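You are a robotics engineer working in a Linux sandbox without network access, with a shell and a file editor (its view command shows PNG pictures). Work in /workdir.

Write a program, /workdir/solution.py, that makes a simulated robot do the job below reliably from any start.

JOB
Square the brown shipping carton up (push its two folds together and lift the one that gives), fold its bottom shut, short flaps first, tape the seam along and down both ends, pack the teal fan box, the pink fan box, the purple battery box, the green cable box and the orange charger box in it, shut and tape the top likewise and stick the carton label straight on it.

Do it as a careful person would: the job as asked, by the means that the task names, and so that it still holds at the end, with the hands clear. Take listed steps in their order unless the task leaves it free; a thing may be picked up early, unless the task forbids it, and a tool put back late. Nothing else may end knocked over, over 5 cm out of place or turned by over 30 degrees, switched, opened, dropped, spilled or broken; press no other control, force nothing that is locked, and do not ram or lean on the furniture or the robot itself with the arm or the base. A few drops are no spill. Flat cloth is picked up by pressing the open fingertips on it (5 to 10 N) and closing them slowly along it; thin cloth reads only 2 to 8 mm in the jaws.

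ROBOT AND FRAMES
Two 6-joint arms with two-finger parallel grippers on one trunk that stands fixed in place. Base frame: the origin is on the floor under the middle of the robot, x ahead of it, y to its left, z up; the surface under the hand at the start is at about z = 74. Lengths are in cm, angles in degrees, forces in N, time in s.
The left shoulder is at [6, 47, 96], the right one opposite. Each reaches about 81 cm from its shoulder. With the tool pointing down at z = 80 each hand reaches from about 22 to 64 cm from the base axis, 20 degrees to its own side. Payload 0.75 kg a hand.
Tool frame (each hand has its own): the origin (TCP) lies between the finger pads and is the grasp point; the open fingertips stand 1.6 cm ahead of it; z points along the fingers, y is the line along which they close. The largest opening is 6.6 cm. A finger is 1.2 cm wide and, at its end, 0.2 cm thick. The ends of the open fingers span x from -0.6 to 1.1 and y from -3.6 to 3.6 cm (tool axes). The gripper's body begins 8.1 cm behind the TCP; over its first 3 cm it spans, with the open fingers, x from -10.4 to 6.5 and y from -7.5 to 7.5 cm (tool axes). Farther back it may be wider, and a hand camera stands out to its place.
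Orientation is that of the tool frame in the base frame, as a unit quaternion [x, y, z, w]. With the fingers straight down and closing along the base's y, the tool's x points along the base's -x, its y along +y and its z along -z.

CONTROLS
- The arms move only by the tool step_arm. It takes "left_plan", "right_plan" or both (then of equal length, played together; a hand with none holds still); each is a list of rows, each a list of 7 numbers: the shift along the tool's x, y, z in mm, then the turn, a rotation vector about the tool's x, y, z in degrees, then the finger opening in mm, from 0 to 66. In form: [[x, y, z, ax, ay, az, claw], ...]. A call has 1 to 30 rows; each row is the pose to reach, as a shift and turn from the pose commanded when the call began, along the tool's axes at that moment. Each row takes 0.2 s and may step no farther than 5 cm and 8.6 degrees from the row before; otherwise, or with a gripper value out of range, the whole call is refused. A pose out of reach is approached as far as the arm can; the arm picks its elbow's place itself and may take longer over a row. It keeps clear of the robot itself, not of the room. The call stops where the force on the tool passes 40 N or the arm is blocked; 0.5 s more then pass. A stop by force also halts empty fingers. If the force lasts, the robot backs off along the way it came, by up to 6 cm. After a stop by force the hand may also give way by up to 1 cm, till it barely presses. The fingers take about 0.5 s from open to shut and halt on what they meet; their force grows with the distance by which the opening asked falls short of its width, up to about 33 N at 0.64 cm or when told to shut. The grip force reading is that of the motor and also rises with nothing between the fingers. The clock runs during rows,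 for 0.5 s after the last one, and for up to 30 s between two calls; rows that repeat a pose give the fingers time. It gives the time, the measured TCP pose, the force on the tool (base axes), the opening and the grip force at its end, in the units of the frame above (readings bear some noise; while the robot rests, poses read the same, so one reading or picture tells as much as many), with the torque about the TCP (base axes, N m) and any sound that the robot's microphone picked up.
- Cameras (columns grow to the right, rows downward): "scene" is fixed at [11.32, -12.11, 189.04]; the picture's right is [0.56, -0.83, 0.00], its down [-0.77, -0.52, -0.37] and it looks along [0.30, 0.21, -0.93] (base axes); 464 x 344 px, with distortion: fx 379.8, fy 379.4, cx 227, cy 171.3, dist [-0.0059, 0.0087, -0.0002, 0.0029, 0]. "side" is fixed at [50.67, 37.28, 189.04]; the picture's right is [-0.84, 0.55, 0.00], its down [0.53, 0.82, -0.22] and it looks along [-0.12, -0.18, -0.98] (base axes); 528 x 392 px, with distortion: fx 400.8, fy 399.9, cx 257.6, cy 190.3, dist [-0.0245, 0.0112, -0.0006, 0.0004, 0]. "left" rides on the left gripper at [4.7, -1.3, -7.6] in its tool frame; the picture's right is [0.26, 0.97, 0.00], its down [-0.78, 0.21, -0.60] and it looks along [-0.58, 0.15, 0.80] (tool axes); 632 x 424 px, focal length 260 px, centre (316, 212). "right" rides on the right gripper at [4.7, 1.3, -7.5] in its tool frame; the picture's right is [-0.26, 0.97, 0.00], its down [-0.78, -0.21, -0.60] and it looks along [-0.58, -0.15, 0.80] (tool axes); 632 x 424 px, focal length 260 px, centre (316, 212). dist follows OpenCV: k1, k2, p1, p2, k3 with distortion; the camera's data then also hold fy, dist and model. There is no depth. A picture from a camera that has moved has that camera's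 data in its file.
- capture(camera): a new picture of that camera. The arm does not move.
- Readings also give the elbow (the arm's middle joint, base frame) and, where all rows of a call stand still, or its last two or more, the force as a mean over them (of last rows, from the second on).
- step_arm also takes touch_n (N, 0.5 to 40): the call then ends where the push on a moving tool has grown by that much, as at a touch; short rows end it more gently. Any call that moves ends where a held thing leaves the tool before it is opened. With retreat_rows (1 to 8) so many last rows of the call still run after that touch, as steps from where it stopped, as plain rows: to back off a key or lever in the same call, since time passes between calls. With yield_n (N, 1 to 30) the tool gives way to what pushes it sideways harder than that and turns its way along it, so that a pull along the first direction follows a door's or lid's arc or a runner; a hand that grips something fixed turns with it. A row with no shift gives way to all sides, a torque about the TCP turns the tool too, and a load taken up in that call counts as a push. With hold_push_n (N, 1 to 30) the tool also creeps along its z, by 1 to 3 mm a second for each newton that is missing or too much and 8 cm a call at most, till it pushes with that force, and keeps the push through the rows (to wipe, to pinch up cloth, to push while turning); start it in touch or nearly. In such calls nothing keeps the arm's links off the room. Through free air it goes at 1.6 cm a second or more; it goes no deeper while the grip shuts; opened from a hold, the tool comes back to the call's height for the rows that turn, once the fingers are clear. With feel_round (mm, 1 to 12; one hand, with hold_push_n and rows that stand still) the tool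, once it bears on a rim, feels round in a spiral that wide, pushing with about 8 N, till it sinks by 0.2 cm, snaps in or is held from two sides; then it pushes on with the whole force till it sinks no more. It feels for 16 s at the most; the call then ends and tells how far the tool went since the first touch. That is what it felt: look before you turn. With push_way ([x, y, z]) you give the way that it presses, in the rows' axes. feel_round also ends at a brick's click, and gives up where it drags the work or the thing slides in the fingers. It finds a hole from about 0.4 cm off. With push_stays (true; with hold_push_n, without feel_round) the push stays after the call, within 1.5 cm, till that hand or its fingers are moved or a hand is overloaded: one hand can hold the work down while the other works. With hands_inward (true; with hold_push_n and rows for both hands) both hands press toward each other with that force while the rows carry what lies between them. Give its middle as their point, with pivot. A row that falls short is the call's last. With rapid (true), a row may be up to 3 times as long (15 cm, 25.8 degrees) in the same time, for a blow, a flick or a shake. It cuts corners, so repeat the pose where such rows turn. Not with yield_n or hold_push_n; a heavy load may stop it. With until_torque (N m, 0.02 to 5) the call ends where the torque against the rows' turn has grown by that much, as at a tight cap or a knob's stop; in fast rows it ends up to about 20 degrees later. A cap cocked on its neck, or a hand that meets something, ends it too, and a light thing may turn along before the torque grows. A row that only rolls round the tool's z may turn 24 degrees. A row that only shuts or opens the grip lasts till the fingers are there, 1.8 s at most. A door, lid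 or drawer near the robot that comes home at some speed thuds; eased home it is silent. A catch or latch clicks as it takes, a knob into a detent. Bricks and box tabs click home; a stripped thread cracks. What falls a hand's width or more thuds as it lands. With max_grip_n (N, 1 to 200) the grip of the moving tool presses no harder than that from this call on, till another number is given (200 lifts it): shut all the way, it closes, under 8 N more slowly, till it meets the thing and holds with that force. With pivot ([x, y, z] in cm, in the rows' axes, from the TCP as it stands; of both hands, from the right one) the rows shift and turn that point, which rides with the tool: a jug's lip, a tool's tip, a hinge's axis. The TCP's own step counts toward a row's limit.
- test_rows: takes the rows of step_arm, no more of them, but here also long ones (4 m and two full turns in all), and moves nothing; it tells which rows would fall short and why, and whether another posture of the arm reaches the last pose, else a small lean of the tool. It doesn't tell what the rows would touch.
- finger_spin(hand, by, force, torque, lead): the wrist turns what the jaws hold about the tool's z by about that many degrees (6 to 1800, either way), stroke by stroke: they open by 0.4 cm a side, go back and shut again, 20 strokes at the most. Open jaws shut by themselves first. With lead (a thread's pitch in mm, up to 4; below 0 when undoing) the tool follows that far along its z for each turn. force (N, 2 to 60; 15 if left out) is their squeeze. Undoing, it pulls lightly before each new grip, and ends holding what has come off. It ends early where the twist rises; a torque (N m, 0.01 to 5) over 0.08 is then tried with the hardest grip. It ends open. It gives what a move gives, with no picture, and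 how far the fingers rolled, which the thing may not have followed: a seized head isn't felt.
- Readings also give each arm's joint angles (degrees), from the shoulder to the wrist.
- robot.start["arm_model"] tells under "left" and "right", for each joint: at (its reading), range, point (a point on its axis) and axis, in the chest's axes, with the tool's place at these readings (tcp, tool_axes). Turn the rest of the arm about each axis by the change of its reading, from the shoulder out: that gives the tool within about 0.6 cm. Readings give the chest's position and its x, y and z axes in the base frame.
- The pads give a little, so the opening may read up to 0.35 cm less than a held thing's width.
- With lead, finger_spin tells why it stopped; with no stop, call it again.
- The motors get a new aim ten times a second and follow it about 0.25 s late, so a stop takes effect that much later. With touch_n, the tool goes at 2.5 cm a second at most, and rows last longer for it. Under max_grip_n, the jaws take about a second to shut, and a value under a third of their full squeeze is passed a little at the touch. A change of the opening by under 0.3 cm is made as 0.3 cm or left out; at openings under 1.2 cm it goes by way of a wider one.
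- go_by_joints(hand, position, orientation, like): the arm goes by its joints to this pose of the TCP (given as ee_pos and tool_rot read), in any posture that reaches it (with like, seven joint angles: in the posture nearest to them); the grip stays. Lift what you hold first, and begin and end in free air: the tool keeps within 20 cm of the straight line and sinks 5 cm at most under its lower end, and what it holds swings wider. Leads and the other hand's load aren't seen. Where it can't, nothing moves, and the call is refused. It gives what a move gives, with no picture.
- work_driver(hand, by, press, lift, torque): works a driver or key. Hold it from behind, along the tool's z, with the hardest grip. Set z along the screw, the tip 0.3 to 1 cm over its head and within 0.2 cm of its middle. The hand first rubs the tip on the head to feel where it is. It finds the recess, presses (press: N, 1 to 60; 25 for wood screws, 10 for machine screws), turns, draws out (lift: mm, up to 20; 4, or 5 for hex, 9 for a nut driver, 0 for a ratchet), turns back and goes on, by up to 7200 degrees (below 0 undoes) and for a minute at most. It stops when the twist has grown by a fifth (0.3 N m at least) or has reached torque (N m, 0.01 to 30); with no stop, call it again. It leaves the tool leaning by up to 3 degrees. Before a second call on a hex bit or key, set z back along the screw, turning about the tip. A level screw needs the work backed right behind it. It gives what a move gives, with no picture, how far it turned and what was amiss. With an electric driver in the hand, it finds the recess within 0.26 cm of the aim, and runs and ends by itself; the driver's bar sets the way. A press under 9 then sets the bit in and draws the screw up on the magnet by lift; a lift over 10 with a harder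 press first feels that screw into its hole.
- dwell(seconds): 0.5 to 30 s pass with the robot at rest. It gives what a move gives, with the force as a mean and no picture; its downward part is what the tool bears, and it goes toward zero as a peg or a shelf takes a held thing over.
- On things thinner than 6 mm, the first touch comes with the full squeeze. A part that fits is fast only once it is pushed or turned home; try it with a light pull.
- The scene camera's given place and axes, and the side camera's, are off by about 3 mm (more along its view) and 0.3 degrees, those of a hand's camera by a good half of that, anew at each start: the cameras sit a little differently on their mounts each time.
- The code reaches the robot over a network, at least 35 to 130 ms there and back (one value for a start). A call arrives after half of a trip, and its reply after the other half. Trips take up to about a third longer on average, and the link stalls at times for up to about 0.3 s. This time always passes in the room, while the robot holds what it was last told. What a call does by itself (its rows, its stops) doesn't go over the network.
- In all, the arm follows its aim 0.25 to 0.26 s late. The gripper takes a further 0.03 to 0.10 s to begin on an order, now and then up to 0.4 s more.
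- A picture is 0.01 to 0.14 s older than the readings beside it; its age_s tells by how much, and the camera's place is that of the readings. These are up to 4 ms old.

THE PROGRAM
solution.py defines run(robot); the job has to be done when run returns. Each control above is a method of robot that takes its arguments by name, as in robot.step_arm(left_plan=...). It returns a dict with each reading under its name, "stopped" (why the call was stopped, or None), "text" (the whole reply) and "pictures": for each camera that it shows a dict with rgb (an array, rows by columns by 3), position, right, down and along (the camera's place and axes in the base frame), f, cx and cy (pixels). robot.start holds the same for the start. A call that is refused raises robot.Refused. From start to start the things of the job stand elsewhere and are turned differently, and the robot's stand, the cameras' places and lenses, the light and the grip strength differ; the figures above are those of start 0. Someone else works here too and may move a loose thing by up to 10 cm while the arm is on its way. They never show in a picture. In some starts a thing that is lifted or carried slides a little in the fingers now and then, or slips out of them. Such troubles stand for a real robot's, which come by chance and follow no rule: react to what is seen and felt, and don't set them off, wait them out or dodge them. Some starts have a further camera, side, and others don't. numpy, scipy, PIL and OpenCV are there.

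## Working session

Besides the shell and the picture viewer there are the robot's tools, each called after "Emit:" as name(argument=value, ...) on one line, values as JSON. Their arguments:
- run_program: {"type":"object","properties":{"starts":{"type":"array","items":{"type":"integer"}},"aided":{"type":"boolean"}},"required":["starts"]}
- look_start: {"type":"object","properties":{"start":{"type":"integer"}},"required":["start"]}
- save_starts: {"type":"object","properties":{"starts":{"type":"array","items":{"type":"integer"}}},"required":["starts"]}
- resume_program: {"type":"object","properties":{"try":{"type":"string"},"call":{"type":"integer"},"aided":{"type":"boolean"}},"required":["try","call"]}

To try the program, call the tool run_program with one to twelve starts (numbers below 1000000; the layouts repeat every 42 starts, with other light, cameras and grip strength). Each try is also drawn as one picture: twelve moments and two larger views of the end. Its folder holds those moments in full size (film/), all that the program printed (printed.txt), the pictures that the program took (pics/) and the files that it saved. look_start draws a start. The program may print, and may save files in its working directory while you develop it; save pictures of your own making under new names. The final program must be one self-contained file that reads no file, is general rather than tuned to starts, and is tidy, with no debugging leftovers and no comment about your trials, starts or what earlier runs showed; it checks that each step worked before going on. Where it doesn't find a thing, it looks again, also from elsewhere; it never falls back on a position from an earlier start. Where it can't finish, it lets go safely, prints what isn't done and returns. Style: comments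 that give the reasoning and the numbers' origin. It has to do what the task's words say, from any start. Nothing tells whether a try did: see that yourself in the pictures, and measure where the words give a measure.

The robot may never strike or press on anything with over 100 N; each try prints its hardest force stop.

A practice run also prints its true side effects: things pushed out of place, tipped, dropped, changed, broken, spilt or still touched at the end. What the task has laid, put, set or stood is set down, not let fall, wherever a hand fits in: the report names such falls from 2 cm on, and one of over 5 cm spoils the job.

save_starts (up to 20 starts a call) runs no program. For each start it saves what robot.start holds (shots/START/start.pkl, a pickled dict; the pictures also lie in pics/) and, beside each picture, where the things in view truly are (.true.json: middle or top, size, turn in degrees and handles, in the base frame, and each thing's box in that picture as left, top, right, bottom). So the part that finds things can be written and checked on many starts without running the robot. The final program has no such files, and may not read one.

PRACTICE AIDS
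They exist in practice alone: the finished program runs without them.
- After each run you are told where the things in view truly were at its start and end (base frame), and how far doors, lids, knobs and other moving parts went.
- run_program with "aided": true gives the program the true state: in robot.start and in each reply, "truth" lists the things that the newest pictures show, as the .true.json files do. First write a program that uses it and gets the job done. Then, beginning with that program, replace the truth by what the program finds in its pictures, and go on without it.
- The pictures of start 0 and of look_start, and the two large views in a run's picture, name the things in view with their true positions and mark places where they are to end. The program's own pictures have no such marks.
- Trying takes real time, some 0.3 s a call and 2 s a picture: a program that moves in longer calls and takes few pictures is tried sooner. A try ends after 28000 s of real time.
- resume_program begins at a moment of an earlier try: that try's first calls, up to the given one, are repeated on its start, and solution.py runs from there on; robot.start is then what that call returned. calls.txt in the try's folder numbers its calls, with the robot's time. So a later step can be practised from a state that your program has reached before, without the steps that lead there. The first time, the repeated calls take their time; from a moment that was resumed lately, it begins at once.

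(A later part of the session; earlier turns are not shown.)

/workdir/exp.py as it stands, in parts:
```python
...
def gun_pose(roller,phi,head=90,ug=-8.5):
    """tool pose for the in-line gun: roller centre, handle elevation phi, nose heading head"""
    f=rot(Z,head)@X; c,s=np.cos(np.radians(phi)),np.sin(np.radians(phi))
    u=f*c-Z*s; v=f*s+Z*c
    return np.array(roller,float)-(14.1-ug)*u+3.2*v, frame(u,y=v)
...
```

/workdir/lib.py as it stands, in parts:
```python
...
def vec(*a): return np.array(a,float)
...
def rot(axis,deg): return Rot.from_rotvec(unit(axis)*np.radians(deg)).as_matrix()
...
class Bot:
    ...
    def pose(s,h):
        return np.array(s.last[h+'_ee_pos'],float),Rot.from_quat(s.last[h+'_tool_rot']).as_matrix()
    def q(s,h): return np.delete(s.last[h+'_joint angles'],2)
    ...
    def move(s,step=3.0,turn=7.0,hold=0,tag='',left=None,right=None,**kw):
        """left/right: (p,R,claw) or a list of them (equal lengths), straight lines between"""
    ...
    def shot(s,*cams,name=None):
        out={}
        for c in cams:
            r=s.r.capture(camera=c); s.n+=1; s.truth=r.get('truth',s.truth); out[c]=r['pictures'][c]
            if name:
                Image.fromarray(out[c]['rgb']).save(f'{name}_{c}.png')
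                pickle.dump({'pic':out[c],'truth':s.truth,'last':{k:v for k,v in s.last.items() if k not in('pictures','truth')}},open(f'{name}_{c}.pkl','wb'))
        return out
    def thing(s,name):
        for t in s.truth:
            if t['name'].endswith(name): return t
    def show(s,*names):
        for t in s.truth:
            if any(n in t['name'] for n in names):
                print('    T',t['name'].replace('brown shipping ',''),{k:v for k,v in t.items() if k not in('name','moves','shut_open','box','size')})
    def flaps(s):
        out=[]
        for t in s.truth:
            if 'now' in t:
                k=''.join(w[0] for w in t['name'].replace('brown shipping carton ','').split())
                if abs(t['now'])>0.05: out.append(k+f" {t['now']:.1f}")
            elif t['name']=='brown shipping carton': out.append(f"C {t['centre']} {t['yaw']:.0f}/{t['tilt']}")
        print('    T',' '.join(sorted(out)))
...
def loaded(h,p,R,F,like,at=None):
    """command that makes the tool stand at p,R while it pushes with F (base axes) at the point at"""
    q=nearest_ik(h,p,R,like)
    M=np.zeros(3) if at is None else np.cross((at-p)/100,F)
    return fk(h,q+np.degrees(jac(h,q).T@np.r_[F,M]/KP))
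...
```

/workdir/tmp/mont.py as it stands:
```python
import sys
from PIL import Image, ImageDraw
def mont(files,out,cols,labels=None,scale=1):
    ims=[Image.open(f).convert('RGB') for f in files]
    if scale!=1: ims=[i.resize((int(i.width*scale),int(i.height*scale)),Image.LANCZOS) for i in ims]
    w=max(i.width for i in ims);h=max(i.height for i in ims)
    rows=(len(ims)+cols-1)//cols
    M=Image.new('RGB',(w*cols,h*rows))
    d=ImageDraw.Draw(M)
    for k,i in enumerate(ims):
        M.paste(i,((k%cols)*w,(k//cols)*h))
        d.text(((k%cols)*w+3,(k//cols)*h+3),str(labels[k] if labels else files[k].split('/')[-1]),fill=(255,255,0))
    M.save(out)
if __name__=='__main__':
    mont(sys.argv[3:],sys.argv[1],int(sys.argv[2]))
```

```bash
cd /workdir; cat exp.py; cat last.sh crop.sh; tail -15 runs/048_start13/calls.txt
```

```text
from lib import *
def gun_pose(roller,phi,head=90,ug=-8.5):
    """tool pose for the in-line gun: roller centre, handle elevation phi, nose heading head"""
    f=rot(Z,head)@X; c,s=np.cos(np.radians(phi)),np.sin(np.radians(phi))
    u=f*c-Z*s; v=f*s+Z*c
    return np.array(roller,float)-(14.1-ug)*u+3.2*v, frame(u,y=v)
def take_gun(b,g=None):
    b.move(right=[([28,-26,106],DOWN,66),([31,-30,92],DOWN,66)])
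    if g is None: b.shot('side'); g=b.thing('gun')
    G=rot(Z,g['yaw']); c=np.array(g['centre']); c[2]=0
    R=G@DOWN
    p=c+G@vec(-8.5,-1.8,76.9)
    b.move(right=(p+vec(0,0,8),R,56))
    b.move(right=(p,R,56),step=1.2)
    b.grip('right',0)
    L=23.5
    def arc(a): return p+G@vec(L-L*np.cos(np.radians(a)),0,L*np.sin(np.radians(a)))
    b.play({'right':[(arc(a),R,0) for a in np.linspace(0,50,11)[1:]]+[(arc(50),G@rot(Y,-t)@DOWN,0) for t in np.linspace(0,40,9)[1:]]})
    b.shot('side','right',name='inline'); b.show('gun')
    b.move(right=(arc(50)+vec(0,0,10),R),turn=5)
    b.shot('side','right',name='up'); b.show('gun')
def clamp_pose(h,mid,yaw,phi,half,beta=40):
    """open fingertips on an end wall, half cm from the point mid"""
    s=SIDE[h]; C=rot(Z,yaw)
    R=C@rot(Y,phi)@frame([0,s*np.cos(np.radians(beta)),-np.sin(np.radians(beta))],x=vec(0,s,1))
    return mid-C@Y*s*half-1.6*R[:,2]-0.8*R[:,0],R
def tumble(b,centre,yaw,grip,to,yaw2,rise,phi0=-40,name='tu'):
    """quarter turn, near side up. grip: clamp point relative to the centre (carton axes)"""
    C=rot(Z,yaw); mid=centre+C@grip
    up={h:clamp_pose(h,mid+vec(0,0,8),yaw,phi0,18) for h in SIDE}
    swing(b,**{h:(ik(h,*up[h])[0],66) for h in SIDE})
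    b.move(**{h:(*clamp_pose(h,mid,yaw,phi0,16),66) for h in SIDE},step=2)
    b.move(**{h:(*clamp_pose(h,mid,yaw,phi0,12.9),66) for h in SIDE},step=0.8)
    def at(c,yw,a,f=7,half=12.8):
        m=c+rot(Z,yw)@rot(Y,a)@grip
        return {h:(*loaded(h,*clamp_pose(h,m,yw,phi0+a,half),rot(Z,yw)@Y*SIDE[h]*f,ik(h,*clamp_pose(h,m,yw,phi0+a,half))[0]),66) for h in SIDE}
    b.move(**at(centre,yaw,0,10,11.8),step=0.5,hold=1)
    tip={h:b.pose(h)[0]+b.pose(h)[1]@vec(0.8,0,1.6) for h in SIDE}
    half=(tip['left']-tip['right'])@C@Y/2; centre=centre+C@Y*(((tip['left']+tip['right'])/2-mid)@C@Y); print('half',half,centre)
    at0=at; at=lambda c,yw,a,f=10,d=0: at0(c,yw,a,f,half+d)
    b.shot('scene','side',name=name+'0'); b.flaps()
    b.move(**at(centre+vec(0,0,3),yaw,0),step=0.7); b.shot('scene','side',name=name+'1'); b.flaps()
    b.move(**at(vec(to[0],to[1],centre[2]+3),yaw2,0),step=1); b.shot('scene'); b.flaps()
    for a0 in (0,30,60):
        way=[at(vec(to[0],to[1],74+rise(a)+2),yaw2,a) for a in np.linspace(a0,a0+30,7)[1:]]
        b.move(**{h:[w[h] for w in way] for h in SIDE},step=1.5,turn=5)
        b.shot('scene','side',name=name+f'_{a0}'); b.flaps()
    b.move(**at(to-vec(0,0,0.2),yaw2,90),step=0.5,hold=1)
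    b.move(**at(to,yaw2,90,0,0.7),step=0.5)
    b.move(**at(to,yaw2,90,0,5),step=1.5)
    b.shot('scene','side',name=name+'3'); b.flaps()

def flap_pose(h,centre,yaw,pitch,skew=0,back=0,tilt=25,up=4.5,deep=2.5):
    """tool pinching the end flap that faces the robot while the tube lies (pitch 0); pitch 90: it stands"""
    s=-SIDE[h]; C=rot(Z,yaw)@rot(Y,pitch); S=rot(X,skew)
    p=centre+C@(vec(-14+deep,s*12.3,0)+S@vec(0,0,up))
    R=C@S@frame(rot(Y,tilt)@X,y=Y)
    return p-back*R[:,2],R
def low(pitch):
    a=np.radians(pitch); return 14.05*np.sin(a)+9.1*np.cos(a)

TIP=1.8
def on_flap(hinge,n,th,r,gap=0.45):
    a=np.radians(th); return hinge+r*(np.sin(a)*n+np.cos(a)*Z)+gap*(-np.cos(a)*n+np.sin(a)*Z)
def tip_pose(tip,R): return tip-TIP*R[:,2],R
def lean(toward,deg,R=DOWN):
    """tool down, its fingers leaning by deg toward the horizontal direction"""
    return rot(np.cross(-Z,toward),deg)@R
def straddle(h,c,yaw,roll,deep=4.5,up=0.0,d=0.0,el=45,side=1):
    """fingers round the side edge of a long flap (side 1: far, -1: near); c: middle of the rim; the tips stand deep cm inside the end wall"""
    s=SIDE[h]; C=rot(Z,yaw); S=rot(Y,-side*roll)
    R=C@S@lean(Y*s,90-el,rot(Z,90*s)@DOWN)
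    tip=c+C@(X*side*9.1+S@vec(-side*d,-s*(12.5-deep),up))
    return tip-1.7*R[:,2],R
def stand(b,centre,yaw,sk,to):
    P=lambda c,yw,pit,**k:{h:flap_pose(h,c,yw,pit,**k) for h in SIDE}
    pre=P(centre+vec(0,0,6),yaw,0,skew=sk,back=9)
    swing(b,**{h:(nearest_ik(h,*pre[h],b.q(h)),55) for h in SIDE})
    b.move(**P(centre,yaw,0,skew=sk,back=7),step=2)
    b.move(**P(centre,yaw,0,skew=sk),step=1)
    b.move(**{h:(None,None,0) for h in SIDE},hold=3)
    b.move(**P(centre+Z*2,yaw,0),step=0.6,turn=3)
    way=[P(vec(np.interp(a,[0,25,90],[36.5,36.5,to[0]]),to[1],74+low(a)+1.5),0,a) for a in np.linspace(0,90,19)]
    b.move(**{h:[w[h] for w in way] for h in SIDE},step=2,turn=5)
    b.move(**P(vec(*to,88),0,90),step=0.5,hold=1)
    b.move(**{h:(None,None,40) for h in SIDE},hold=2)
    b.move(**{h:(b.cmd[h][0]+vec(-1,0,5),lean(-X,10)) for h in SIDE},step=1.5)
def rim(b):
    b.shot('side'); t=b.thing('shipping carton'); yaw=t['yaw']+90
    return vec(*t['centre'][:2],93.1)+rot(Z,yaw)@X*9.15+rot(Z,yaw)@Y*0.3,yaw
def jaw_on(h,c,yaw,side,outer,roll,claw=66,deep=4.5,el=45):
    """open hand whose outer fingertip stands at outer=(inward, up) from the long flap's hinge"""
    s=SIDE[h]; C=rot(Z,yaw); S=rot(Y,-side*roll)
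    R=C@S@lean(Y*s,90-el,rot(Z,90*s)@DOWN)
    tip=c+C@(vec(side*(8.8-outer[0]),-s*(12.15-deep),outer[1])+S@vec(-side*claw/20,0,0))
    return tip-1.7*R[:,2],R,claw
def prefold(b,c,yaw,to=115):
    C=rot(Z,yaw); n={h:C@Y*SIDE[h] for h in SIDE}; H={h:c-n[h]*12.15-Z*0.4 for h in SIDE}
    R=lambda h,a:lean(n[h],40-max(0,a-70)*0.6,C@rot(Z,90*SIDE[h])@DOWN)
    b.move(**{h:(*tip_pose(H[h]-n[h]*3+Z*13,R(h,0)),0) for h in SIDE})
    b.move(**{h:[tip_pose(H[h]-n[h]*3+Z*7,R(h,0))]+[tip_pose(on_flap(H[h],n[h],a,6.5),R(h,a)) for a in np.linspace(0,to,12)] for h in SIDE},step=1.5)
    b.move(**{h:tip_pose(H[h]+n[h]*4+Z*8,R(h,0)) for h in SIDE})
def is_dry(b): return 'Dry' in str(type(b.r))
def shut_long(b,c,yaw,peek=lambda n:None):
    C=rot(Z,yaw); near=c-C@X*9.0; far=c+C@X*9.0
    S=lambda roll,claw,**k:(*straddle('right',c,yaw,roll,side=-1,el=45,**{'deep':5.0,**k}),claw)
    RL=lean(-C@Y,45,C@rot(Z,-90)@DOWN)
    L=lambda up:(*tip_pose(c+C@vec(2,12.5-5,up),RL),0)
    b.move(left=[L(8),L(5)],right=[S(0,0,deep=-3,up=9,d=6),S(0,60,deep=-3,up=7),S(0,60,up=4)])
    want={'left':L(-1.3),'right':S(0,60,up=-1.2)}
    b.move(left=L(-3),right=S(0,60,up=-2.6),step=1.2); peek('a')
    b.move(right=(None,None,0),hold=3); peek('b')
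    b.move(right=[S(r,0,up=-2.6+r/25,d=r/55*0.5) for r in range(5,56,5)]); peek('c')
    N=lambda a:tip_pose(on_flap(near+C@Y*5,C@X,a,6),RL)
    b.move(left=[L(8),N(30),N(55)]); peek('d')
    b.move(right=S(55,60,up=0,d=-2.8),step=0.8,hold=1); peek('d')
    p,R=b.cmd['right']; b.move(right=(p-R[:,2]*13,R),step=1.5); peek('e')
    b.move(left=[N(a) for a in (65,80,95)]+[(N(90)[0]-Z*3,RL)],step=1); peek('f')
    RF=lean(C@Y,45,C@rot(Z,90)@DOWN)
    F=lambda a:(*tip_pose(on_flap(far-C@Y*6,-C@X,a,7),RF),0)
    b.move(right=[(F(-20)[0]+vec(-4,-10,8),RF,0),(F(-20)[0]+vec(0,-10,2),RF),F(-20)])
    b.move(right=[F(a) for a in range(-10,111,10)],step=1.2); peek('g')
    b.move(left=[N(a) for a in (70,40,10)],right=[F(a) for a in (70,40,10)]); peek('h')
def fork(h,c,yaw,side,d,up,psi,claw=66,deep=4.0,el=45):
    """open hand, inner fingertip d inside the long flap's hinge line and up above the rim; psi lifts the outer finger"""
    s=SIDE[h]; C=rot(Z,yaw)
    R=C@lean(Y*s,90-el,rot(Z,90*s)@DOWN)
    out=C@X*side; k=np.sign(R[:,1]@out)
    for sg in (1,-1):
        Q=R@rot(Z,sg*psi)
        if k*Q[2,1]>=-1e-9: break
    tip=c+C@vec(side*(9.0-d),-s*(12.5-deep),up)
    return tip+k*Q[:,1]*claw/20-1.7*Q[:,2],Q,claw
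def press(b,h,pose,f,at=None):
    """command for standing at pose while pushing down with f"""
    p,R=pose[:2]
    return (*loaded(h,p,R,-Z*f,b.q(h),p+R[:,2]*1.7 if at is None else at),*pose[2:])
def overfold(b,c,yaw,to=172,r=6.5):
    C=rot(Z,yaw); n={h:C@Y*SIDE[h] for h in SIDE}; H={h:c-n[h]*12.7-Z*0.4 for h in SIDE}
    R=lambda h,a:lean(n[h],np.interp(a,[60,140],[30,0]),C@rot(Z,-90*SIDE[h])@DOWN)
    P=lambda h,a:tip_pose(on_flap(H[h],n[h],a,r,0.9),R(h,a))
    b.move(**{h:(*tip_pose(H[h]-n[h]*3+Z*13,R(h,0)),0) for h in SIDE})
    b.move(**{h:[tip_pose(H[h]-n[h]*3+Z*7,R(h,0))]+[P(h,a) for a in np.linspace(0,to,17)] for h in SIDE},step=1.5,hold=1)
    b.shot('side',name='of'); b.flaps()
    b.move(**{h:[P(h,a) for a in (to-20,125,100)]+[tip_pose(H[h]+n[h]*4+Z*12,R(h,0))] for h in SIDE})
def long_both(b,c,yaw,peek):
    C=rot(Z,yaw); sd={'left':-1,'right':1}
    R={h:lean(C@Y*SIDE[h],45,C@rot(Z,90*SIDE[h])@DOWN) for h in SIDE}
    def P(h,a,y=0,r=6):
        return tip_pose(on_flap(c+C@vec(sd[h]*9.15,-SIDE[h]*y,0),-sd[h]*C@X,a,r,0.9),R[h])
    b.move(**{h:[P(h,-12,8,13),P(h,-20,1,7.5)] for h in SIDE}); peek('l0')
    b.move(**{h:[P(h,a,np.interp(a,[30,80],[1,6])) for a in range(-10,91,10)]+[press(b,h,P(h,95,6),4)] for h in SIDE},step=1.2); peek('l1')
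def shut_long2(b,c,yaw,peek,refind=None):
    C=rot(Z,yaw)
    RL=lean(-C@Y,60,C@rot(Z,-90)@DOWN)
    L=lambda up:(*tip_pose(c+C@vec(1.5,12.7-4.5,up),RL),0)
    F=lambda d,up,psi,claw=66,deep=4.2:fork('right',c,yaw,-1,d,up,psi,claw,deep,el=30)
    b.move(left=[L(9),L(9),L(6)],right=[(F(4.5,12,0,deep=-4)[0],None,0),F(4.5,8,0,deep=-3),F(4.5,5,0,deep=2)])
    b.move(left=press(b,'left',L(-2),10),right=press(b,'right',F(4.5,-1.5,0),9),step=1.2,hold=1); peek('b')
    roll=lambda aa:[press(b,'right',F(np.interp(a,[0,30,85],[4.5,5,7.5]),-1.5,a),9) for a in aa]
    b.move(right=roll((15,30,45)),turn=5); peek('c')
    b.move(right=roll((60,75,85)),turn=5); peek('d')
    b.move(right=[press(b,'right',F(7.5,-1.5,85,k),9) for k in (58,50,44)],turn=5,hold=1); peek('e')
    if refind: c,yaw=refind(); C=rot(Z,yaw)
    R={h:lean(C@Y*SIDE[h],45,C@rot(Z,90*SIDE[h])@DOWN) for h in SIDE}
    def P(h,sd,a,y=5,r=6): return (*tip_pose(on_flap(c+C@vec(sd*9.15,-SIDE[h]*y,0),-sd*C@X,a,r,0.9),R[h]),0)
    b.move(left=[L(4),P('left',1,30,16,9),P('left',1,-20,16,7.5),P('left',1,-20,5,7.5)]); peek('f')
    b.move(left=[P('left',1,a) for a in range(-10,91,10)]+[press(b,'left',P('left',1,95),8)],step=1.2); peek('g')
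    p,Q=b.pose('right'); b.move(right=[(p+Z*1.5,Q,66),(p+Z*1.5-Q[:,2]*9,Q,66)],step=1.5); peek('h')
    b.move(right=[P('right',-1,0,18,7),P('right',-1,0,5,7)]); peek('i')
    b.move(right=[P('right',-1,a) for a in range(10,91,10)]+[press(b,'right',P('right',-1,95),5)],step=1.2); peek('j')
def aim(az,el,roll=0):
    """tool pointing to azimuth az, el below level; roll 0: small camera under it, fingers close level"""
    z=rot(Z,az)@rot(Y,el)@X
    return frame(z,y=rot(Z,az)@-Y*-1)@rot(Z,roll)
def prong(R,k,tip,claw):
    """pose whose fingertip on the side k of the tool's y stands at tip"""
    return tip-k*R[:,1]*claw/20-1.7*R[:,2],R,claw
def shut_long3(b,c,yaw,peek,refind=None):
    C=rot(Z,yaw); at=lambda x,y,z:c+C@vec(x,y,z)
    A=lambda up:(*tip_pose(at(4,-12.7+4.5,up),aim(yaw+90,30)),0)
    I=lambda d,up,psi,claw=66,deep=4.2:prong(aim(yaw-90,30,-psi),1,at(d-9,12.5-deep,up),claw)
    b.move(right=[A(9),A(9),A(6)],left=[(I(4.5,12,0,deep=-4)[0],None,0),I(4.5,8,0,deep=-3),I(4.5,5,0,deep=2)])
    b.move(right=press(b,'right',A(-2),9),left=press(b,'left',I(4.5,-1.5,0),8),step=1.2,hold=1); peek('b')
    b.move(left=[press(b,'left',I(np.interp(a,[0,30,85],[4.5,5,8]),-1.5,a),8) for a in (15,30,45,60,75,85)],turn=5); peek('c')
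    b.move(left=[press(b,'left',I(8,-1.5,85,k),8) for k in (58,50,42)],turn=5,hold=1); peek('d')
    e=(b.pose('left')[0]-b.cmd['left'][0])[2]-0.7
    J=lambda d,psi,claw,ex=0:press(b,'left',I(d,-1.5+e-ex,psi,claw),8)
    b.move(left=[J(8,85,42),J(9,70,42),J(10,50,46),J(10.8,30,54)],turn=5,step=0.6); peek('e')
    b.move(left=[J(11.5,10,60),J(11.5,0,60,1.5)],turn=5,step=0.6,hold=1); peek('f')
    N=lambda w:tip_pose(at(5.3-9.15,-7,w),aim(yaw+45,62))
    b.move(right=[A(3),tip_pose(at(1,-9,4),aim(yaw+90,62)),N(4),press(b,'right',N(-0.5),14)],step=1.5,hold=1); peek('g')
    p,Q=b.pose('left'); b.move(left=[(p+Z*2,Q,66),(p+Z*3-Q[:,2]*8,Q,66)],step=1.5)
    if refind: c,yaw=refind(); C=rot(Z,yaw)
    def P(a,y,r=6.7,az=-90): return prong(aim(yaw+az,48),1,on_flap(at(9.15,y,0),-C@X,a,r,0.9),66)
    b.move(left=[P(30,18,9),P(-20,17,7),P(-20,4,7)]); peek('h')
    b.move(left=[P(a,4,np.interp(a,[50,90],[7,6])) for a in range(-10,91,10)]+[press(b,'left',P(100,4,5.8),10)],step=1.2); peek('i')
    p,Q=b.pose('right'); b.move(right=[(p+Z*2,Q),(p+Z*5-Q[:,2]*9,Q,66)],step=1.5); peek('j')
#!/bin/bash
# usage: last.sh cols name1 name2 ...  -> prints log, makes tmp/m1.png
cd /workdir; d=${D:-$(ls -d runs/* | tail -1)}; echo $d
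c=$1; shift
if [ -n "$c" ]; then python3 -c "
import sys; sys.path.insert(0,'tmp')
from mont import mont
mont([f'$d/{s}.png' for s in sys.argv[1:]],'tmp/m1.png',$c,scale=${S:-1})
" "$@"; fi
n=$(wc -l < $d/printed.txt)
cut -c1-${W:-220} $d/printed.txt | head -${N:-100}
#!/bin/bash
# crop.sh cols x0 y0 x1 y1 scale names...
cd /workdir; d=${D:-$(ls -d runs/* | tail -1)}
python3 - "$d" "$@" <<'P'
import sys
from PIL import Image,ImageDraw
d=sys.argv[1]; c,x0,y0,x1,y1=map(int,sys.argv[2:7]); s=float(sys.argv[7]); N=sys.argv[8:]
w,h=int((x1-x0)*s),int((y1-y0)*s)
W=Image.new('RGB',(c*w,-(-len(N)//c)*h))
for i,n in enumerate(N):
    a=Image.open(f'{d}/{n}.png').crop((x0,y0,x1,y1)).resize((w,h),Image.BICUBIC); ImageDraw.Draw(a).text((2,2),n,fill=(255,255,0)); W.paste(a,(i%c*w,i//c*h))
W.save('tmp/m1.png')
P
110 162.7 s step_arm
111 163.8 s step_arm
112 165.8 s step_arm
113 166.9 s step_arm
114 171.1 s step_arm
115 171.2 s capture
116 171.3 s capture
117 173.7 s step_arm
118 173.7 s capture
119 173.9 s capture
120 178.4 s step_arm
121 178.5 s capture
122 178.7 s capture
123 178.8 s capture
124 179.0 s capture
```

```bash
cd /workdir; D=runs/048_start13 ./last.sh 2 a_side a_scene a_right a_left
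```

```text
runs/048_start13
#1  R p[31.4 -30.0 92.7] e[0.4 0.0 0.7] r[1 -1 0] F[-0 0 2] op 6.6/0
#2  R p[31.5 -31.5 85.7] e[0.4 0.3 0.8] r[1 -1 -0] F[1 -0 2] op 5.6/0
#3  R p[31.7 -31.4 77.6] e[0.6 0.4 0.7] r[1 -1 -0] F[1 -0 2] op 5.6/0
#4 grip R p[31.7 -31.4 77.5] e[0.6 0.4 0.6] r[1 -1 0] F[2 1 4] op 2.2/33
#5  R p[39.2 -30.3 94.6] e[-0.1 -0.2 -0.3] r[0 1 -1] F[2 3 -3] op 2.2/33
    T red tape gun {'centre': [45.4, -28.5, 87.2], 'yaw': 9.0, 'tilt': 50, 'foot_top_z': [73.4, 101.0], 'handles': [[39.7, -31.1, 94.3]]}
#8  R p[39.0 -30.5 105.0] e[-0.4 -0.3 0.0] r[1 -1 0] F[-4 -2 -6] op 2.2/33
    T red tape gun {'centre': [38.7, -28.5, 95.7], 'yaw': 83.0, 'tilt': 89, 'foot_top_z': [80.0, 111.3], 'handles': [[38.9, -30.6, 104.9]]}
#11  R p[30.9 -18.4 116.0] e[-0.6 -0.7 -0.2] r[-0 0 0] F[-3 -2 -6] op 2.2/33
    T C [22.2, -1.4, 88.1] -91/90 bbf 89.1 btf 0.7 bw 90.7 fbf 89.8 lbf 89.7 rbf 89.7 rw 89.3
    T red tape gun {'centre': [31.2, -10.7, 111.1], 'yaw': 90.0, 'tilt': 91, 'foot_top_z': [95.9, 126.4], 'handles': [[31.1, -18.6, 116.4]]}
```

View /workdir/tmp/m1.png

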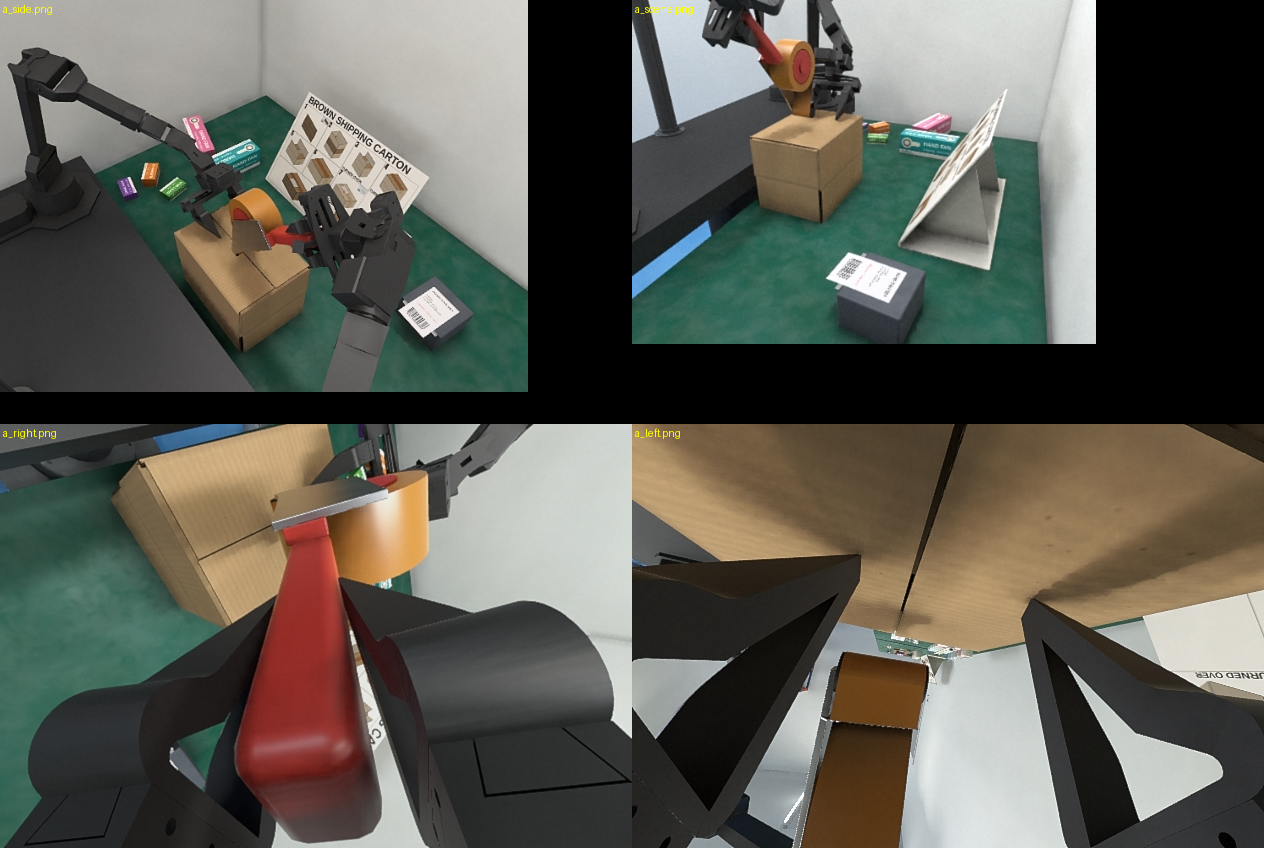

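```bash
cd /workdir; cat >> exp.py <<'E'
def gun_push(b,roller,phi,F,head=90,h='right'):
    p,R=gun_pose(roller,phi,head)
    return (*loaded(h,p,R,np.array(F,float),b.q(h),np.array(roller,float)),0)
def roller_of(b,h='right',ug=-8.5):
    p,R=b.pose(h); return p+(14.1-ug)*R[:,2]-3.2*R[:,1]
E
cat > solution.py <<'E'
import sys
sys.path.insert(0,'/workdir')
from exp import *
def run(robot):
    b=Bot(robot); b.quiet=False
    def peek(n,cams=('scene','left')):
        b.shot(*cams,name=n); b.flaps(); b.show('tape'); print('  roller',roller_of(b))
    x=31.9
    b.move(right=gun_push(b,vec(x,-2,94.2),45,[0,0,-6]),step=0.8,hold=1); peek('a')
    b.move(right=gun_push(b,vec(x,-7,94.2),45,[0,-2,-6]),step=1); peek('b')
    b.move(right=gun_push(b,vec(x,-13,94.2),35,[0,-2,-6]),step=1); peek('c')
    E=vec(x,-14.4,93.2)
    way=[gun_push(b,E+1.0*vec(0,-np.sin(a),np.cos(a)),25,4*vec(0,np.sin(a),-np.cos(a))+2*vec(0,-np.cos(a),-np.sin(a))) for a in np.radians([0,30,60,90])]
    b.move(right=way,step=0.7,turn=4); peek('d')
    b.move(right=gun_push(b,E+vec(0,-1,-7),25,[0,4,-2]),step=1); peek('e')
    b.move(right=gun_push(b,E+vec(0,-1,-7),45,[0,4,-2]),step=1.5,turn=4); peek('f')
    b.move(right=gun_push(b,E+vec(0,-1.5,-7.5),62,[0,4,-2]),step=1.5,turn=4); peek('g')
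    b.move(right=gun_push(b,E+vec(0,-7,-7.5),62,[0,0,0]),step=1.5,turn=4); peek('h',('side','scene','right'))
E
```

```text
(no output)
```

Emit:
resume_program(try="048_start13", call=124, aided=true)

```text
start 13: the program ran to its end; ended at 198 s after 25 calls; force stops 0; side effects: set carton back bottom is still touched; set carton front bottom is still touched; set gun is still touched; picture: runs/049_start13/film.png
truly, at the start (base frame, cm): brown shipping carton middle [31.7, 21.4, 74.2], turned -85.0 degrees; teal fan box middle [54.3, 35.9, 77.3], turned 176.0 degrees; brown shipping carton inside top [27.3, 21.0, 83.3], turned -85.0 degrees; pink fan box middle [52.5, 50.7, 77.3], turned -108.0 degrees; purple battery box middle [24.6, 47.3, 75.2], turned 79.0 degrees; green cable box middle [35.6, 38.8, 75.2], turned -166.0 degrees; orange charger box middle [32.9, 48.0, 75.7], turned -128.0 degrees; carton label middle [59.6, -34.6, 81.5], turned -96.0 degrees; brown shipping carton back wall middle [33.1, 3.4, 75.2], turned to 178.0 degrees (shut 90.0, open 0.0); brown shipping carton back bottom flap middle [23.5, 2.7, 75.2], turned to 0.0 degrees (shut 90.0, open 0.0); brown shipping carton right wall middle [33.4, -0.1, 74.5], turned to 2.0 degrees (shut 90.0, open 0.0); brown shipping carton right bottom flap middle [24.2, -0.8, 74.5], turned to -0.0 degrees (shut 90.0, open 0.0); brown shipping carton back top flap middle [42.7, 4.2, 75.2], turned to 0.0 degrees (shut 90.0, open 0.0); brown shipping carton right top flap middle [42.6, 0.7, 74.5], turned to -0.0 degrees (shut 90.0, open 0.0); brown shipping carton front bottom flap middle [22.1, 20.6, 74.2], turned to 0.0 degrees (shut 90.0, open 0.0); brown shipping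 carton left wall middle [31.4, 24.9, 74.9], turned to 2.0 degrees (shut 90.0, open 0.0)
truly, at the end (base frame, cm): brown shipping carton middle [22.2, -1.5, 88.1], turned -91.0 degrees; teal fan box middle [54.7, 35.8, 77.3], turned 177.0 degrees; brown shipping carton inside top [31.3, -1.6, 92.6], turned -91.0 degrees; pink fan box middle [52.5, 50.7, 77.3], turned -108.0 degrees; purple battery box middle [24.6, 47.3, 75.2], turned 79.0 degrees; green cable box middle [35.6, 38.8, 75.2], turned -166.0 degrees; orange charger box middle [32.9, 48.0, 75.7], turned -128.0 degrees; carton label middle [59.6, -34.6, 81.5], turned -96.0 degrees; brown shipping carton left bottom flap middle [31.4, 6.5, 92.8], turned to 90.0 degrees (shut 90.0, open 0.0); brown shipping carton back bottom flap middle [36.0, -1.8, 93.2], turned to 90.3 degrees (shut 90.0, open 0.0); brown shipping carton front bottom flap middle [26.7, -1.5, 93.2], turned to 90.3 degrees (shut 90.0, open 0.0); brown shipping carton back wall middle [40.5, -1.9, 88.1], turned to 90.7 degrees (shut 90.0, open 0.0); red tape gun middle [31.9, -18.9, 106.6], turned 87.0 degrees; brown shipping carton right bottom flap middle [31.3, -9.8, 92.8], turned to 90.0 degrees (shut 90.0, open 0.0); brown shipping carton back top flap middle [40.5, -1.9, 78.5], turned to 0.2 degrees (shut 90.0, open 0.0); brown shipping carton right wall middle [31.2, -14.3, 88.1], turned to 89.3 degrees (shut 90.0, open 0.0)
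truly, parts that move: brown shipping carton back wall turns from 90 (shut) to 0 (open) degrees: 178 at the start, 90.7 to 178 on the way, 90.7 at the end; brown shipping carton back bottom flap turns from 90 (shut) to 0 (open) degrees: 0 at the start, 0 to 90.3 on the way, 90.3 at the end; brown shipping carton right wall turns from 90 (shut) to 0 (open) degrees: 2 at the start, 2 to 89.3 on the way, 89.3 at the end; brown shipping carton right bottom flap turns from 90 (shut) to 0 (open) degrees: -0 at the start, -0 to 90 on the way, 90 at the end; brown shipping carton back top flap turns from 90 (shut) to 0 (open) degrees: 0 at the start, 0 to 1.1 on the way, 0.2 at the end; brown shipping carton right top flap turns from 90 (shut) to 0 (open) degrees: -0 at the start, -0 to -0 on the way, -0 at the end; brown shipping carton front bottom flap turns from 90 (shut) to 0 (open) degrees: 0 at the start, 0 to 90.3 on the way, 90.3 at the end; brown shipping carton left wall turns from 90 (shut) to 0 (open) degrees: 2 at the start, 2 to 2 on the way, 2 at the end
8, 123.0], 'handles': [[32.0, -16.8, 113.1]]}
  roller [32.24 -3.04 94.42]
#4  R p[31.9 -21.5 112.0] e[-0.3 0.0 0.9] r[2 -1 0] F[3 2 4] op 2.2/33
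    {'heard': 'rip'}
    T C [22.2, -1.5, 88.1] -91/90 bbf 90.3 btf 0.6 bw 90.7 fbf 90.3 lbf 90.0 rbf 90.0 rw 89.3
    T red tape gun {'centre': [32.3, -13.5, 107.6], 'yaw': 88.0, 'tilt': 90, 'foot_top_z': [92.8, 122.3], 'handles': [[32.1, -21.7, 112.4]]}
  roller [32.19 -8.15 93.51]
#7  R p[31.7 -30.7 108.8] e[-0.2 -0.2 0.3] r[1 -1 0] F[2 1 1] op 2.2/33
    T C [22.2, -1.5, 88.1] -91/90 bbf 90.3 btf 0.5 bw 90.7 fbf 90.3 lbf 90.0 rbf 90.0 rw 89.3
    T red tape gun {'centre': [32.4, -21.9, 106.1], 'yaw': 88.0, 'tilt': 90, 'foot_top_z': [92.9, 119.4], 'handles': [[32.1, -30.8, 109.5]]}
  roller [ 31.83 -14.7   92.58]
#10  R p[31.4 -34.5 105.6] e[-0.3 -0.3 -0.0] r[0 -0 0] F[-0 1 -3] op 2.2/33
    T C [22.2, -1.5, 88.1] -91/90 bbf 90.3 btf 0.5 bw 90.7 fbf 90.3 lbf 90.0 rbf 90.0 rw 89.3
    T red tape gun {'centre': [32.3, -25.2, 104.5], 'yaw': 88.0, 'tilt': 90, 'foot_top_z': [93.0, 116.0], 'handles': [[32.0, -34.5, 106.4]]}
  roller [ 31.18 -15.26  93.23]
#13  R p[31.9 -34.0 100.3] e[0.3 0.2 1.7] r[4 -2 -1] F[-0 -1 13] op 2.7/34
    T C [22.2, -1.5, 88.1] -91/90 bbf 90.3 btf 0.5 bw 90.7 fbf 90.3 lbf 90.0 rbf 90.0 rw 89.3
    T red tape gun {'centre': [33.3, -24.6, 101.5], 'yaw': 87.0, 'tilt': 89, 'foot_top_z': [93.2, 109.9], 'handles': [[32.8, -34.1, 101.2]]}
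  roller [ 32.19 -13.99  89.27]
#16  R p[32.0 -28.4 106.7] e[0.3 0.2 2.2] r[6 -2 -1] F[1 -3 12] op 2.8/33
    T C [22.2, -1.5, 88.1] -91/90 bbf 90.3 btf 0.4 bw 90.7 fbf 90.3 lbf 90.0 rbf 90.0 rw 89.3
    T red tape gun {'centre': [32.9, -19.0, 105.0], 'yaw': 87.0, 'tilt': 90, 'foot_top_z': [92.9, 117.1], 'handles': [[32.4, -28.2, 107.4]]}
  roller [ 32.72 -12.61  90.22]
#19  R p[31.4 -22.6 110.6] e[-0.1 0.3 3.3] r[7 -3 -2] F[-2 -5 16] op 3.6/33
    T C [22.2, -1.5, 88.1] -91/90 bbf 90.3 btf 0.4 bw 90.7 fbf 90.3 lbf 90.0 rbf 90.0 rw 89.3
    T red tape gun {'centre': [32.1, -14.0, 106.9], 'yaw': 86.0, 'tilt': 89, 'foot_top_z': [92.8, 121.0], 'handles': [[31.5, -22.6, 111.0]]}
  roller [ 32.5  -11.95  90.43]
#22  R p[31.4 -27.7 109.7] e[-0.5 1.4 2.5] r[6 -2 0] F[1 3 16] op 4.1/34
    {'heard': 'rip'}
    T C [22.2, -1.5, 88.1] -91/90 bbf 90.3 btf 0.2 bw 90.7 fbf 90.3 lbf 90.0 rbf 90.0 rw 89.3
    T red tape gun {'centre': [31.9, -18.9, 106.6], 'yaw': 87.0, 'tilt': 89, 'foot_top_z': [92.8, 120.4], 'handles': [[31.5, -27.6, 110.4]]}
  roller [ 32.15 -17.72  89.2 ]
```

```bash
cd /workdir; head -8 runs/049_start13/printed.txt | cut -c1-200; ./crop.sh 4 60 0 300 230 1.4 a_scene b_scene c_scene d_scene e_scene f_scene g_scene h_scene; cp tmp/m1.png tmp/m2.png; ./crop.sh 4 150 150 450 424 1.1 a_left b_left c_left d_left e_left f_left g_left
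```

```text
#1  R p[31.8 -16.6 112.7] e[-0.2 -0.5 1.5] r[2 -2 -0] F[-0 -0 4] op 2.2/33
    {'heard': 'rip'}
    T C [22.2, -1.4, 88.1] -91/90 bbf 90.3 btf 0.6 bw 90.7 fbf 90.3 lbf 90.0 rbf 90.0 rw 89.3
    T red tape gun {'centre': [32.2, -8.8, 107.9], 'yaw': 88.0, 'tilt': 90, 'foot_top_z': [92.8, 123.0], 'handles': [[32.0, -16.8, 113.1]]}
  roller [32.24 -3.04 94.42]
#4  R p[31.9 -21.5 112.0] e[-0.3 0.0 0.9] r[2 -1 0] F[3 2 4] op 2.2/33
    {'heard': 'rip'}
    T C [22.2, -1.5, 88.1] -91/90 bbf 90.3 btf 0.6 bw 90.7 fbf 90.3 lbf 90.0 rbf 90.0 rw 89.3
```

View /workdir/tmp/m2.png

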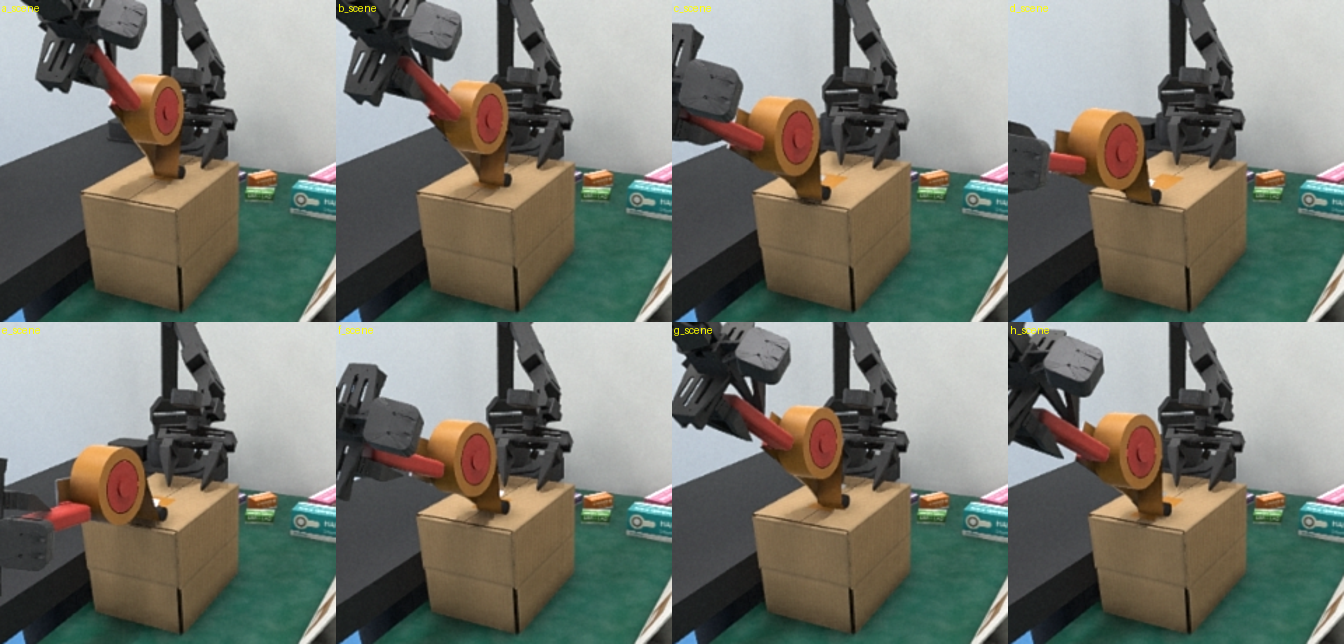

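View /workdir/tmp/m1.png

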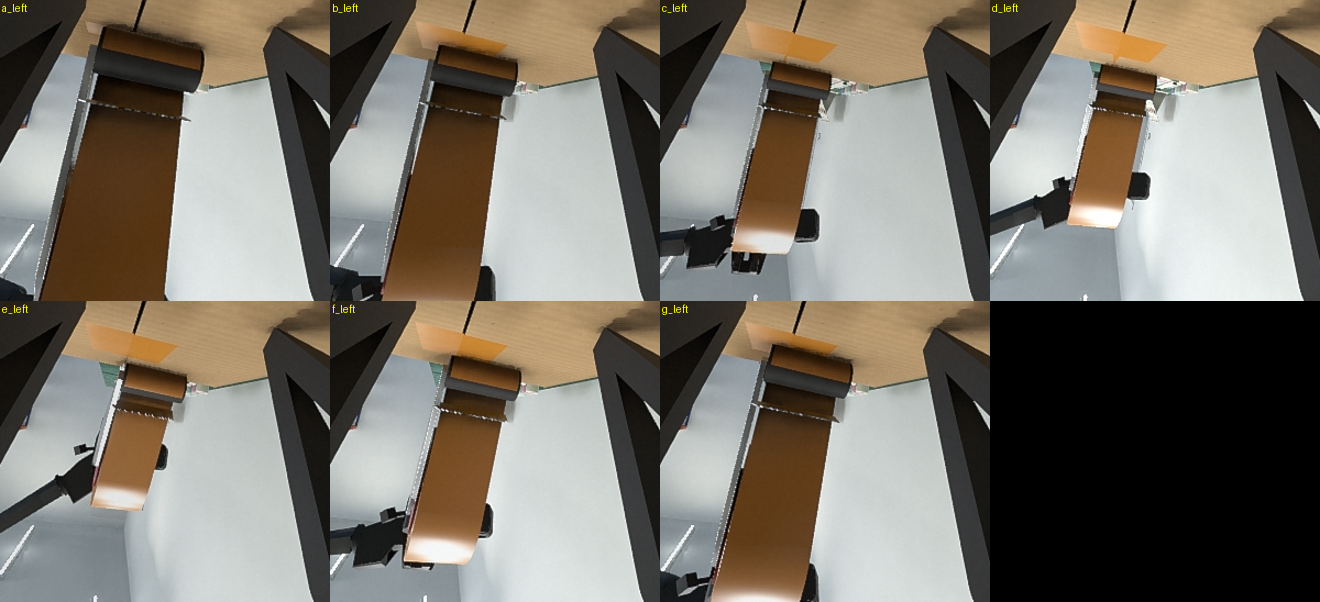

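```bash
cd /workdir; ./crop.sh 4 120 100 220 170 3.3 a_scene b_scene c_scene d_scene e_scene f_scene g_scene h_scene; cp tmp/m1.png tmp/m2.png; ./crop.sh 3 200 150 340 270 3.1 a_left b_left c_left d_left e_left g_left; python3 - <<'P'
from PIL import Image
a=Image.open('tmp/m2.png');b=Image.open('tmp/m1.png')
W=Image.new('RGB',(max(a.width,b.width),a.height+b.height));W.paste(a,(0,0));W.paste(b,(0,a.height));W.save('tmp/m1.png')
P
```

```text
(no output)
```

View /workdir/tmp/m1.png

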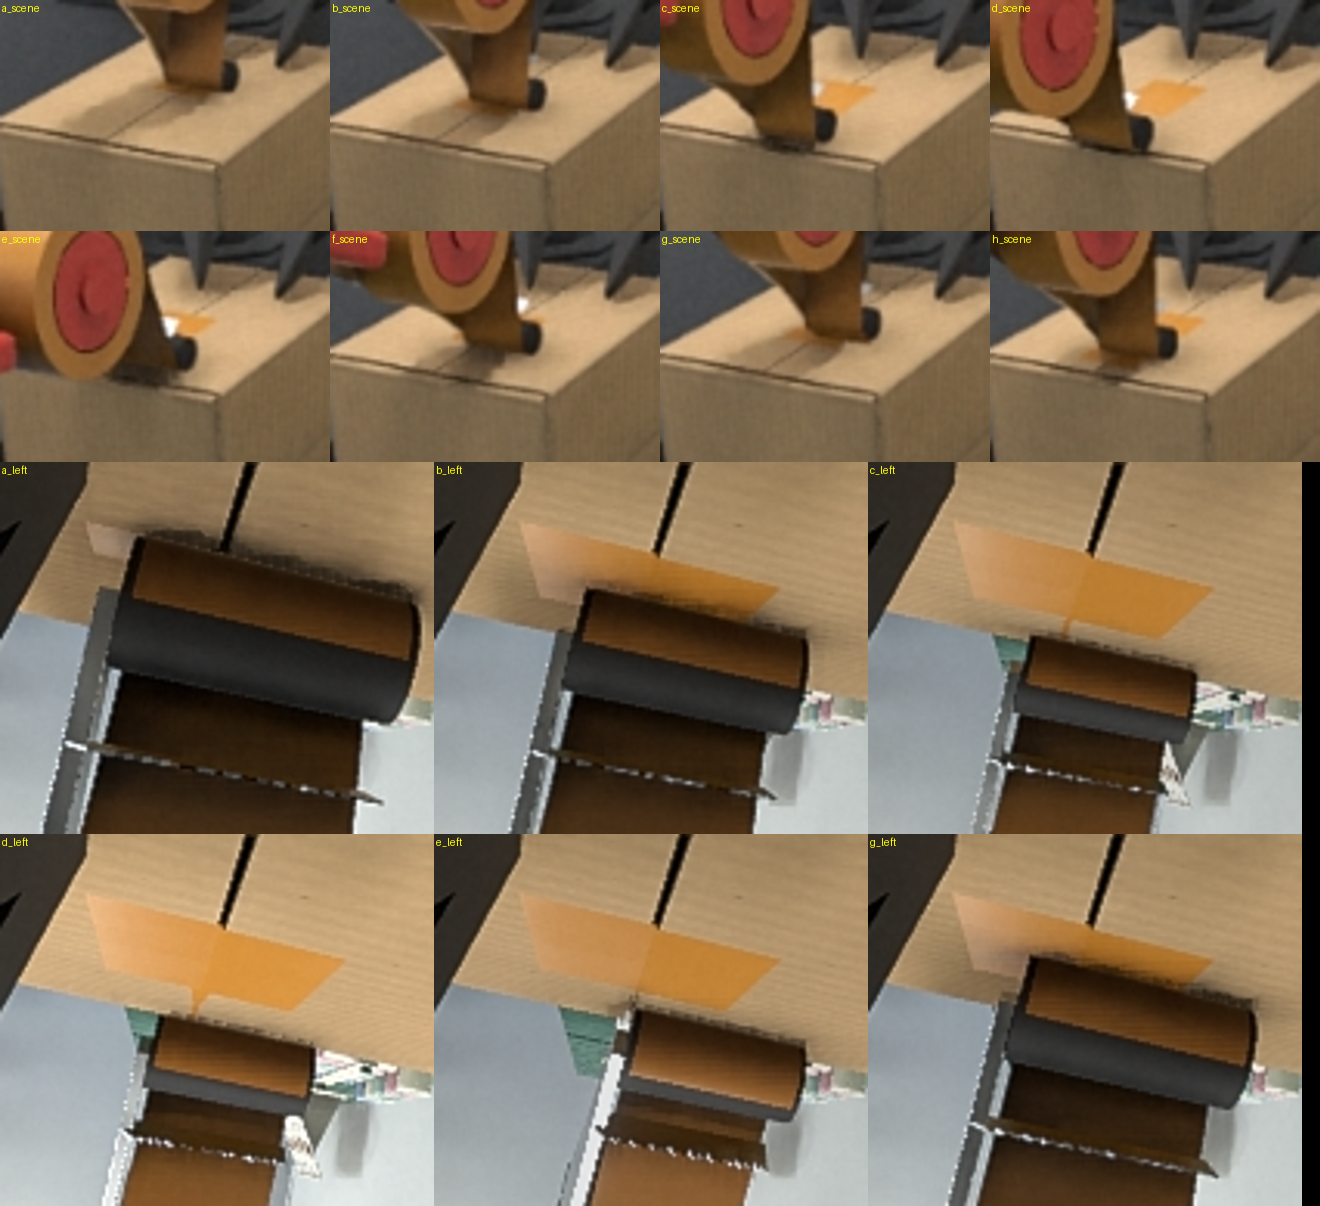

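```bash
cd /workdir; cat >> exp.py <<'E'
def true_gun(b):
    g=b.thing('gun')
    if not g: return None
    c=np.array(g['centre']); d=c-np.array(g['handles'][0])
    hd=np.degrees(np.arctan2(d[1],d[0])); hd=g['yaw']
    f=rot(Z,hd)@X
    phi=-np.degrees(np.arctan2(d[2],d@f))+10.95
    cs,sn=np.cos(np.radians(phi)),np.sin(np.radians(phi))
    return c+14.1*(f*cs-Z*sn)-5*(f*sn+Z*cs),phi,hd
def gun_note(b):
    t=true_gun(b); pc,Rc=b.cmd['right']; R=b.pose('right')[1]
    print('  roller cmd',pc+22.6*Rc[:,2]-3.2*Rc[:,1],'read',roller_of(b),f'{np.degrees(np.arcsin(-R[2,2])):.0f}','true',t and (t[0],round(float(t[1]),1),t[2]))
E
cat > solution.py <<'E'
import sys
sys.path.insert(0,'/workdir')
from exp import *
def run(robot):
    b=Bot(robot); b.quiet=False
    def peek(n,cams=('scene',)):
        b.shot(*cams,name=n); gun_note(b)
    x=31.3
    G=lambda y,z,phi,fy=0,fz=0:gun_push(b,vec(x,y,z),phi,[0,fy,fz])
    b.move(right=G(-2,93.5,45,0,-8),step=0.8,hold=1); peek('a')
    b.move(right=G(-7,93.5,45,-4,-8),step=1); peek('b')
    b.move(right=G(-13,93.5,40,-4,-8),step=1); peek('c')
    b.move(right=G(-15,93.5,35,-4,-6),step=1); peek('d')
    b.move(right=G(-17,93.5,30,-4,-3),step=1); peek('e')
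    b.move(right=G(-17,91,30,0,-3),step=1); peek('f')
    b.move(right=G(-15,91,30,6,-3),step=1); peek('g')
    b.move(right=G(-15,86,30,6,-3),step=1); peek('h')
    b.move(right=G(-15,86,48,6,-3),step=1.5,turn=4); peek('i')
    b.move(right=G(-15.5,86,65,6,-3),step=1.5,turn=4); peek('j')
    b.move(right=G(-17,85,65,0,-3),step=1.5,turn=4); peek('k')
    b.move(right=G(-23,85,65),step=1.5,turn=4); peek('l',('side','scene','right')); b.flaps()
E
```

```text
(no output)
```

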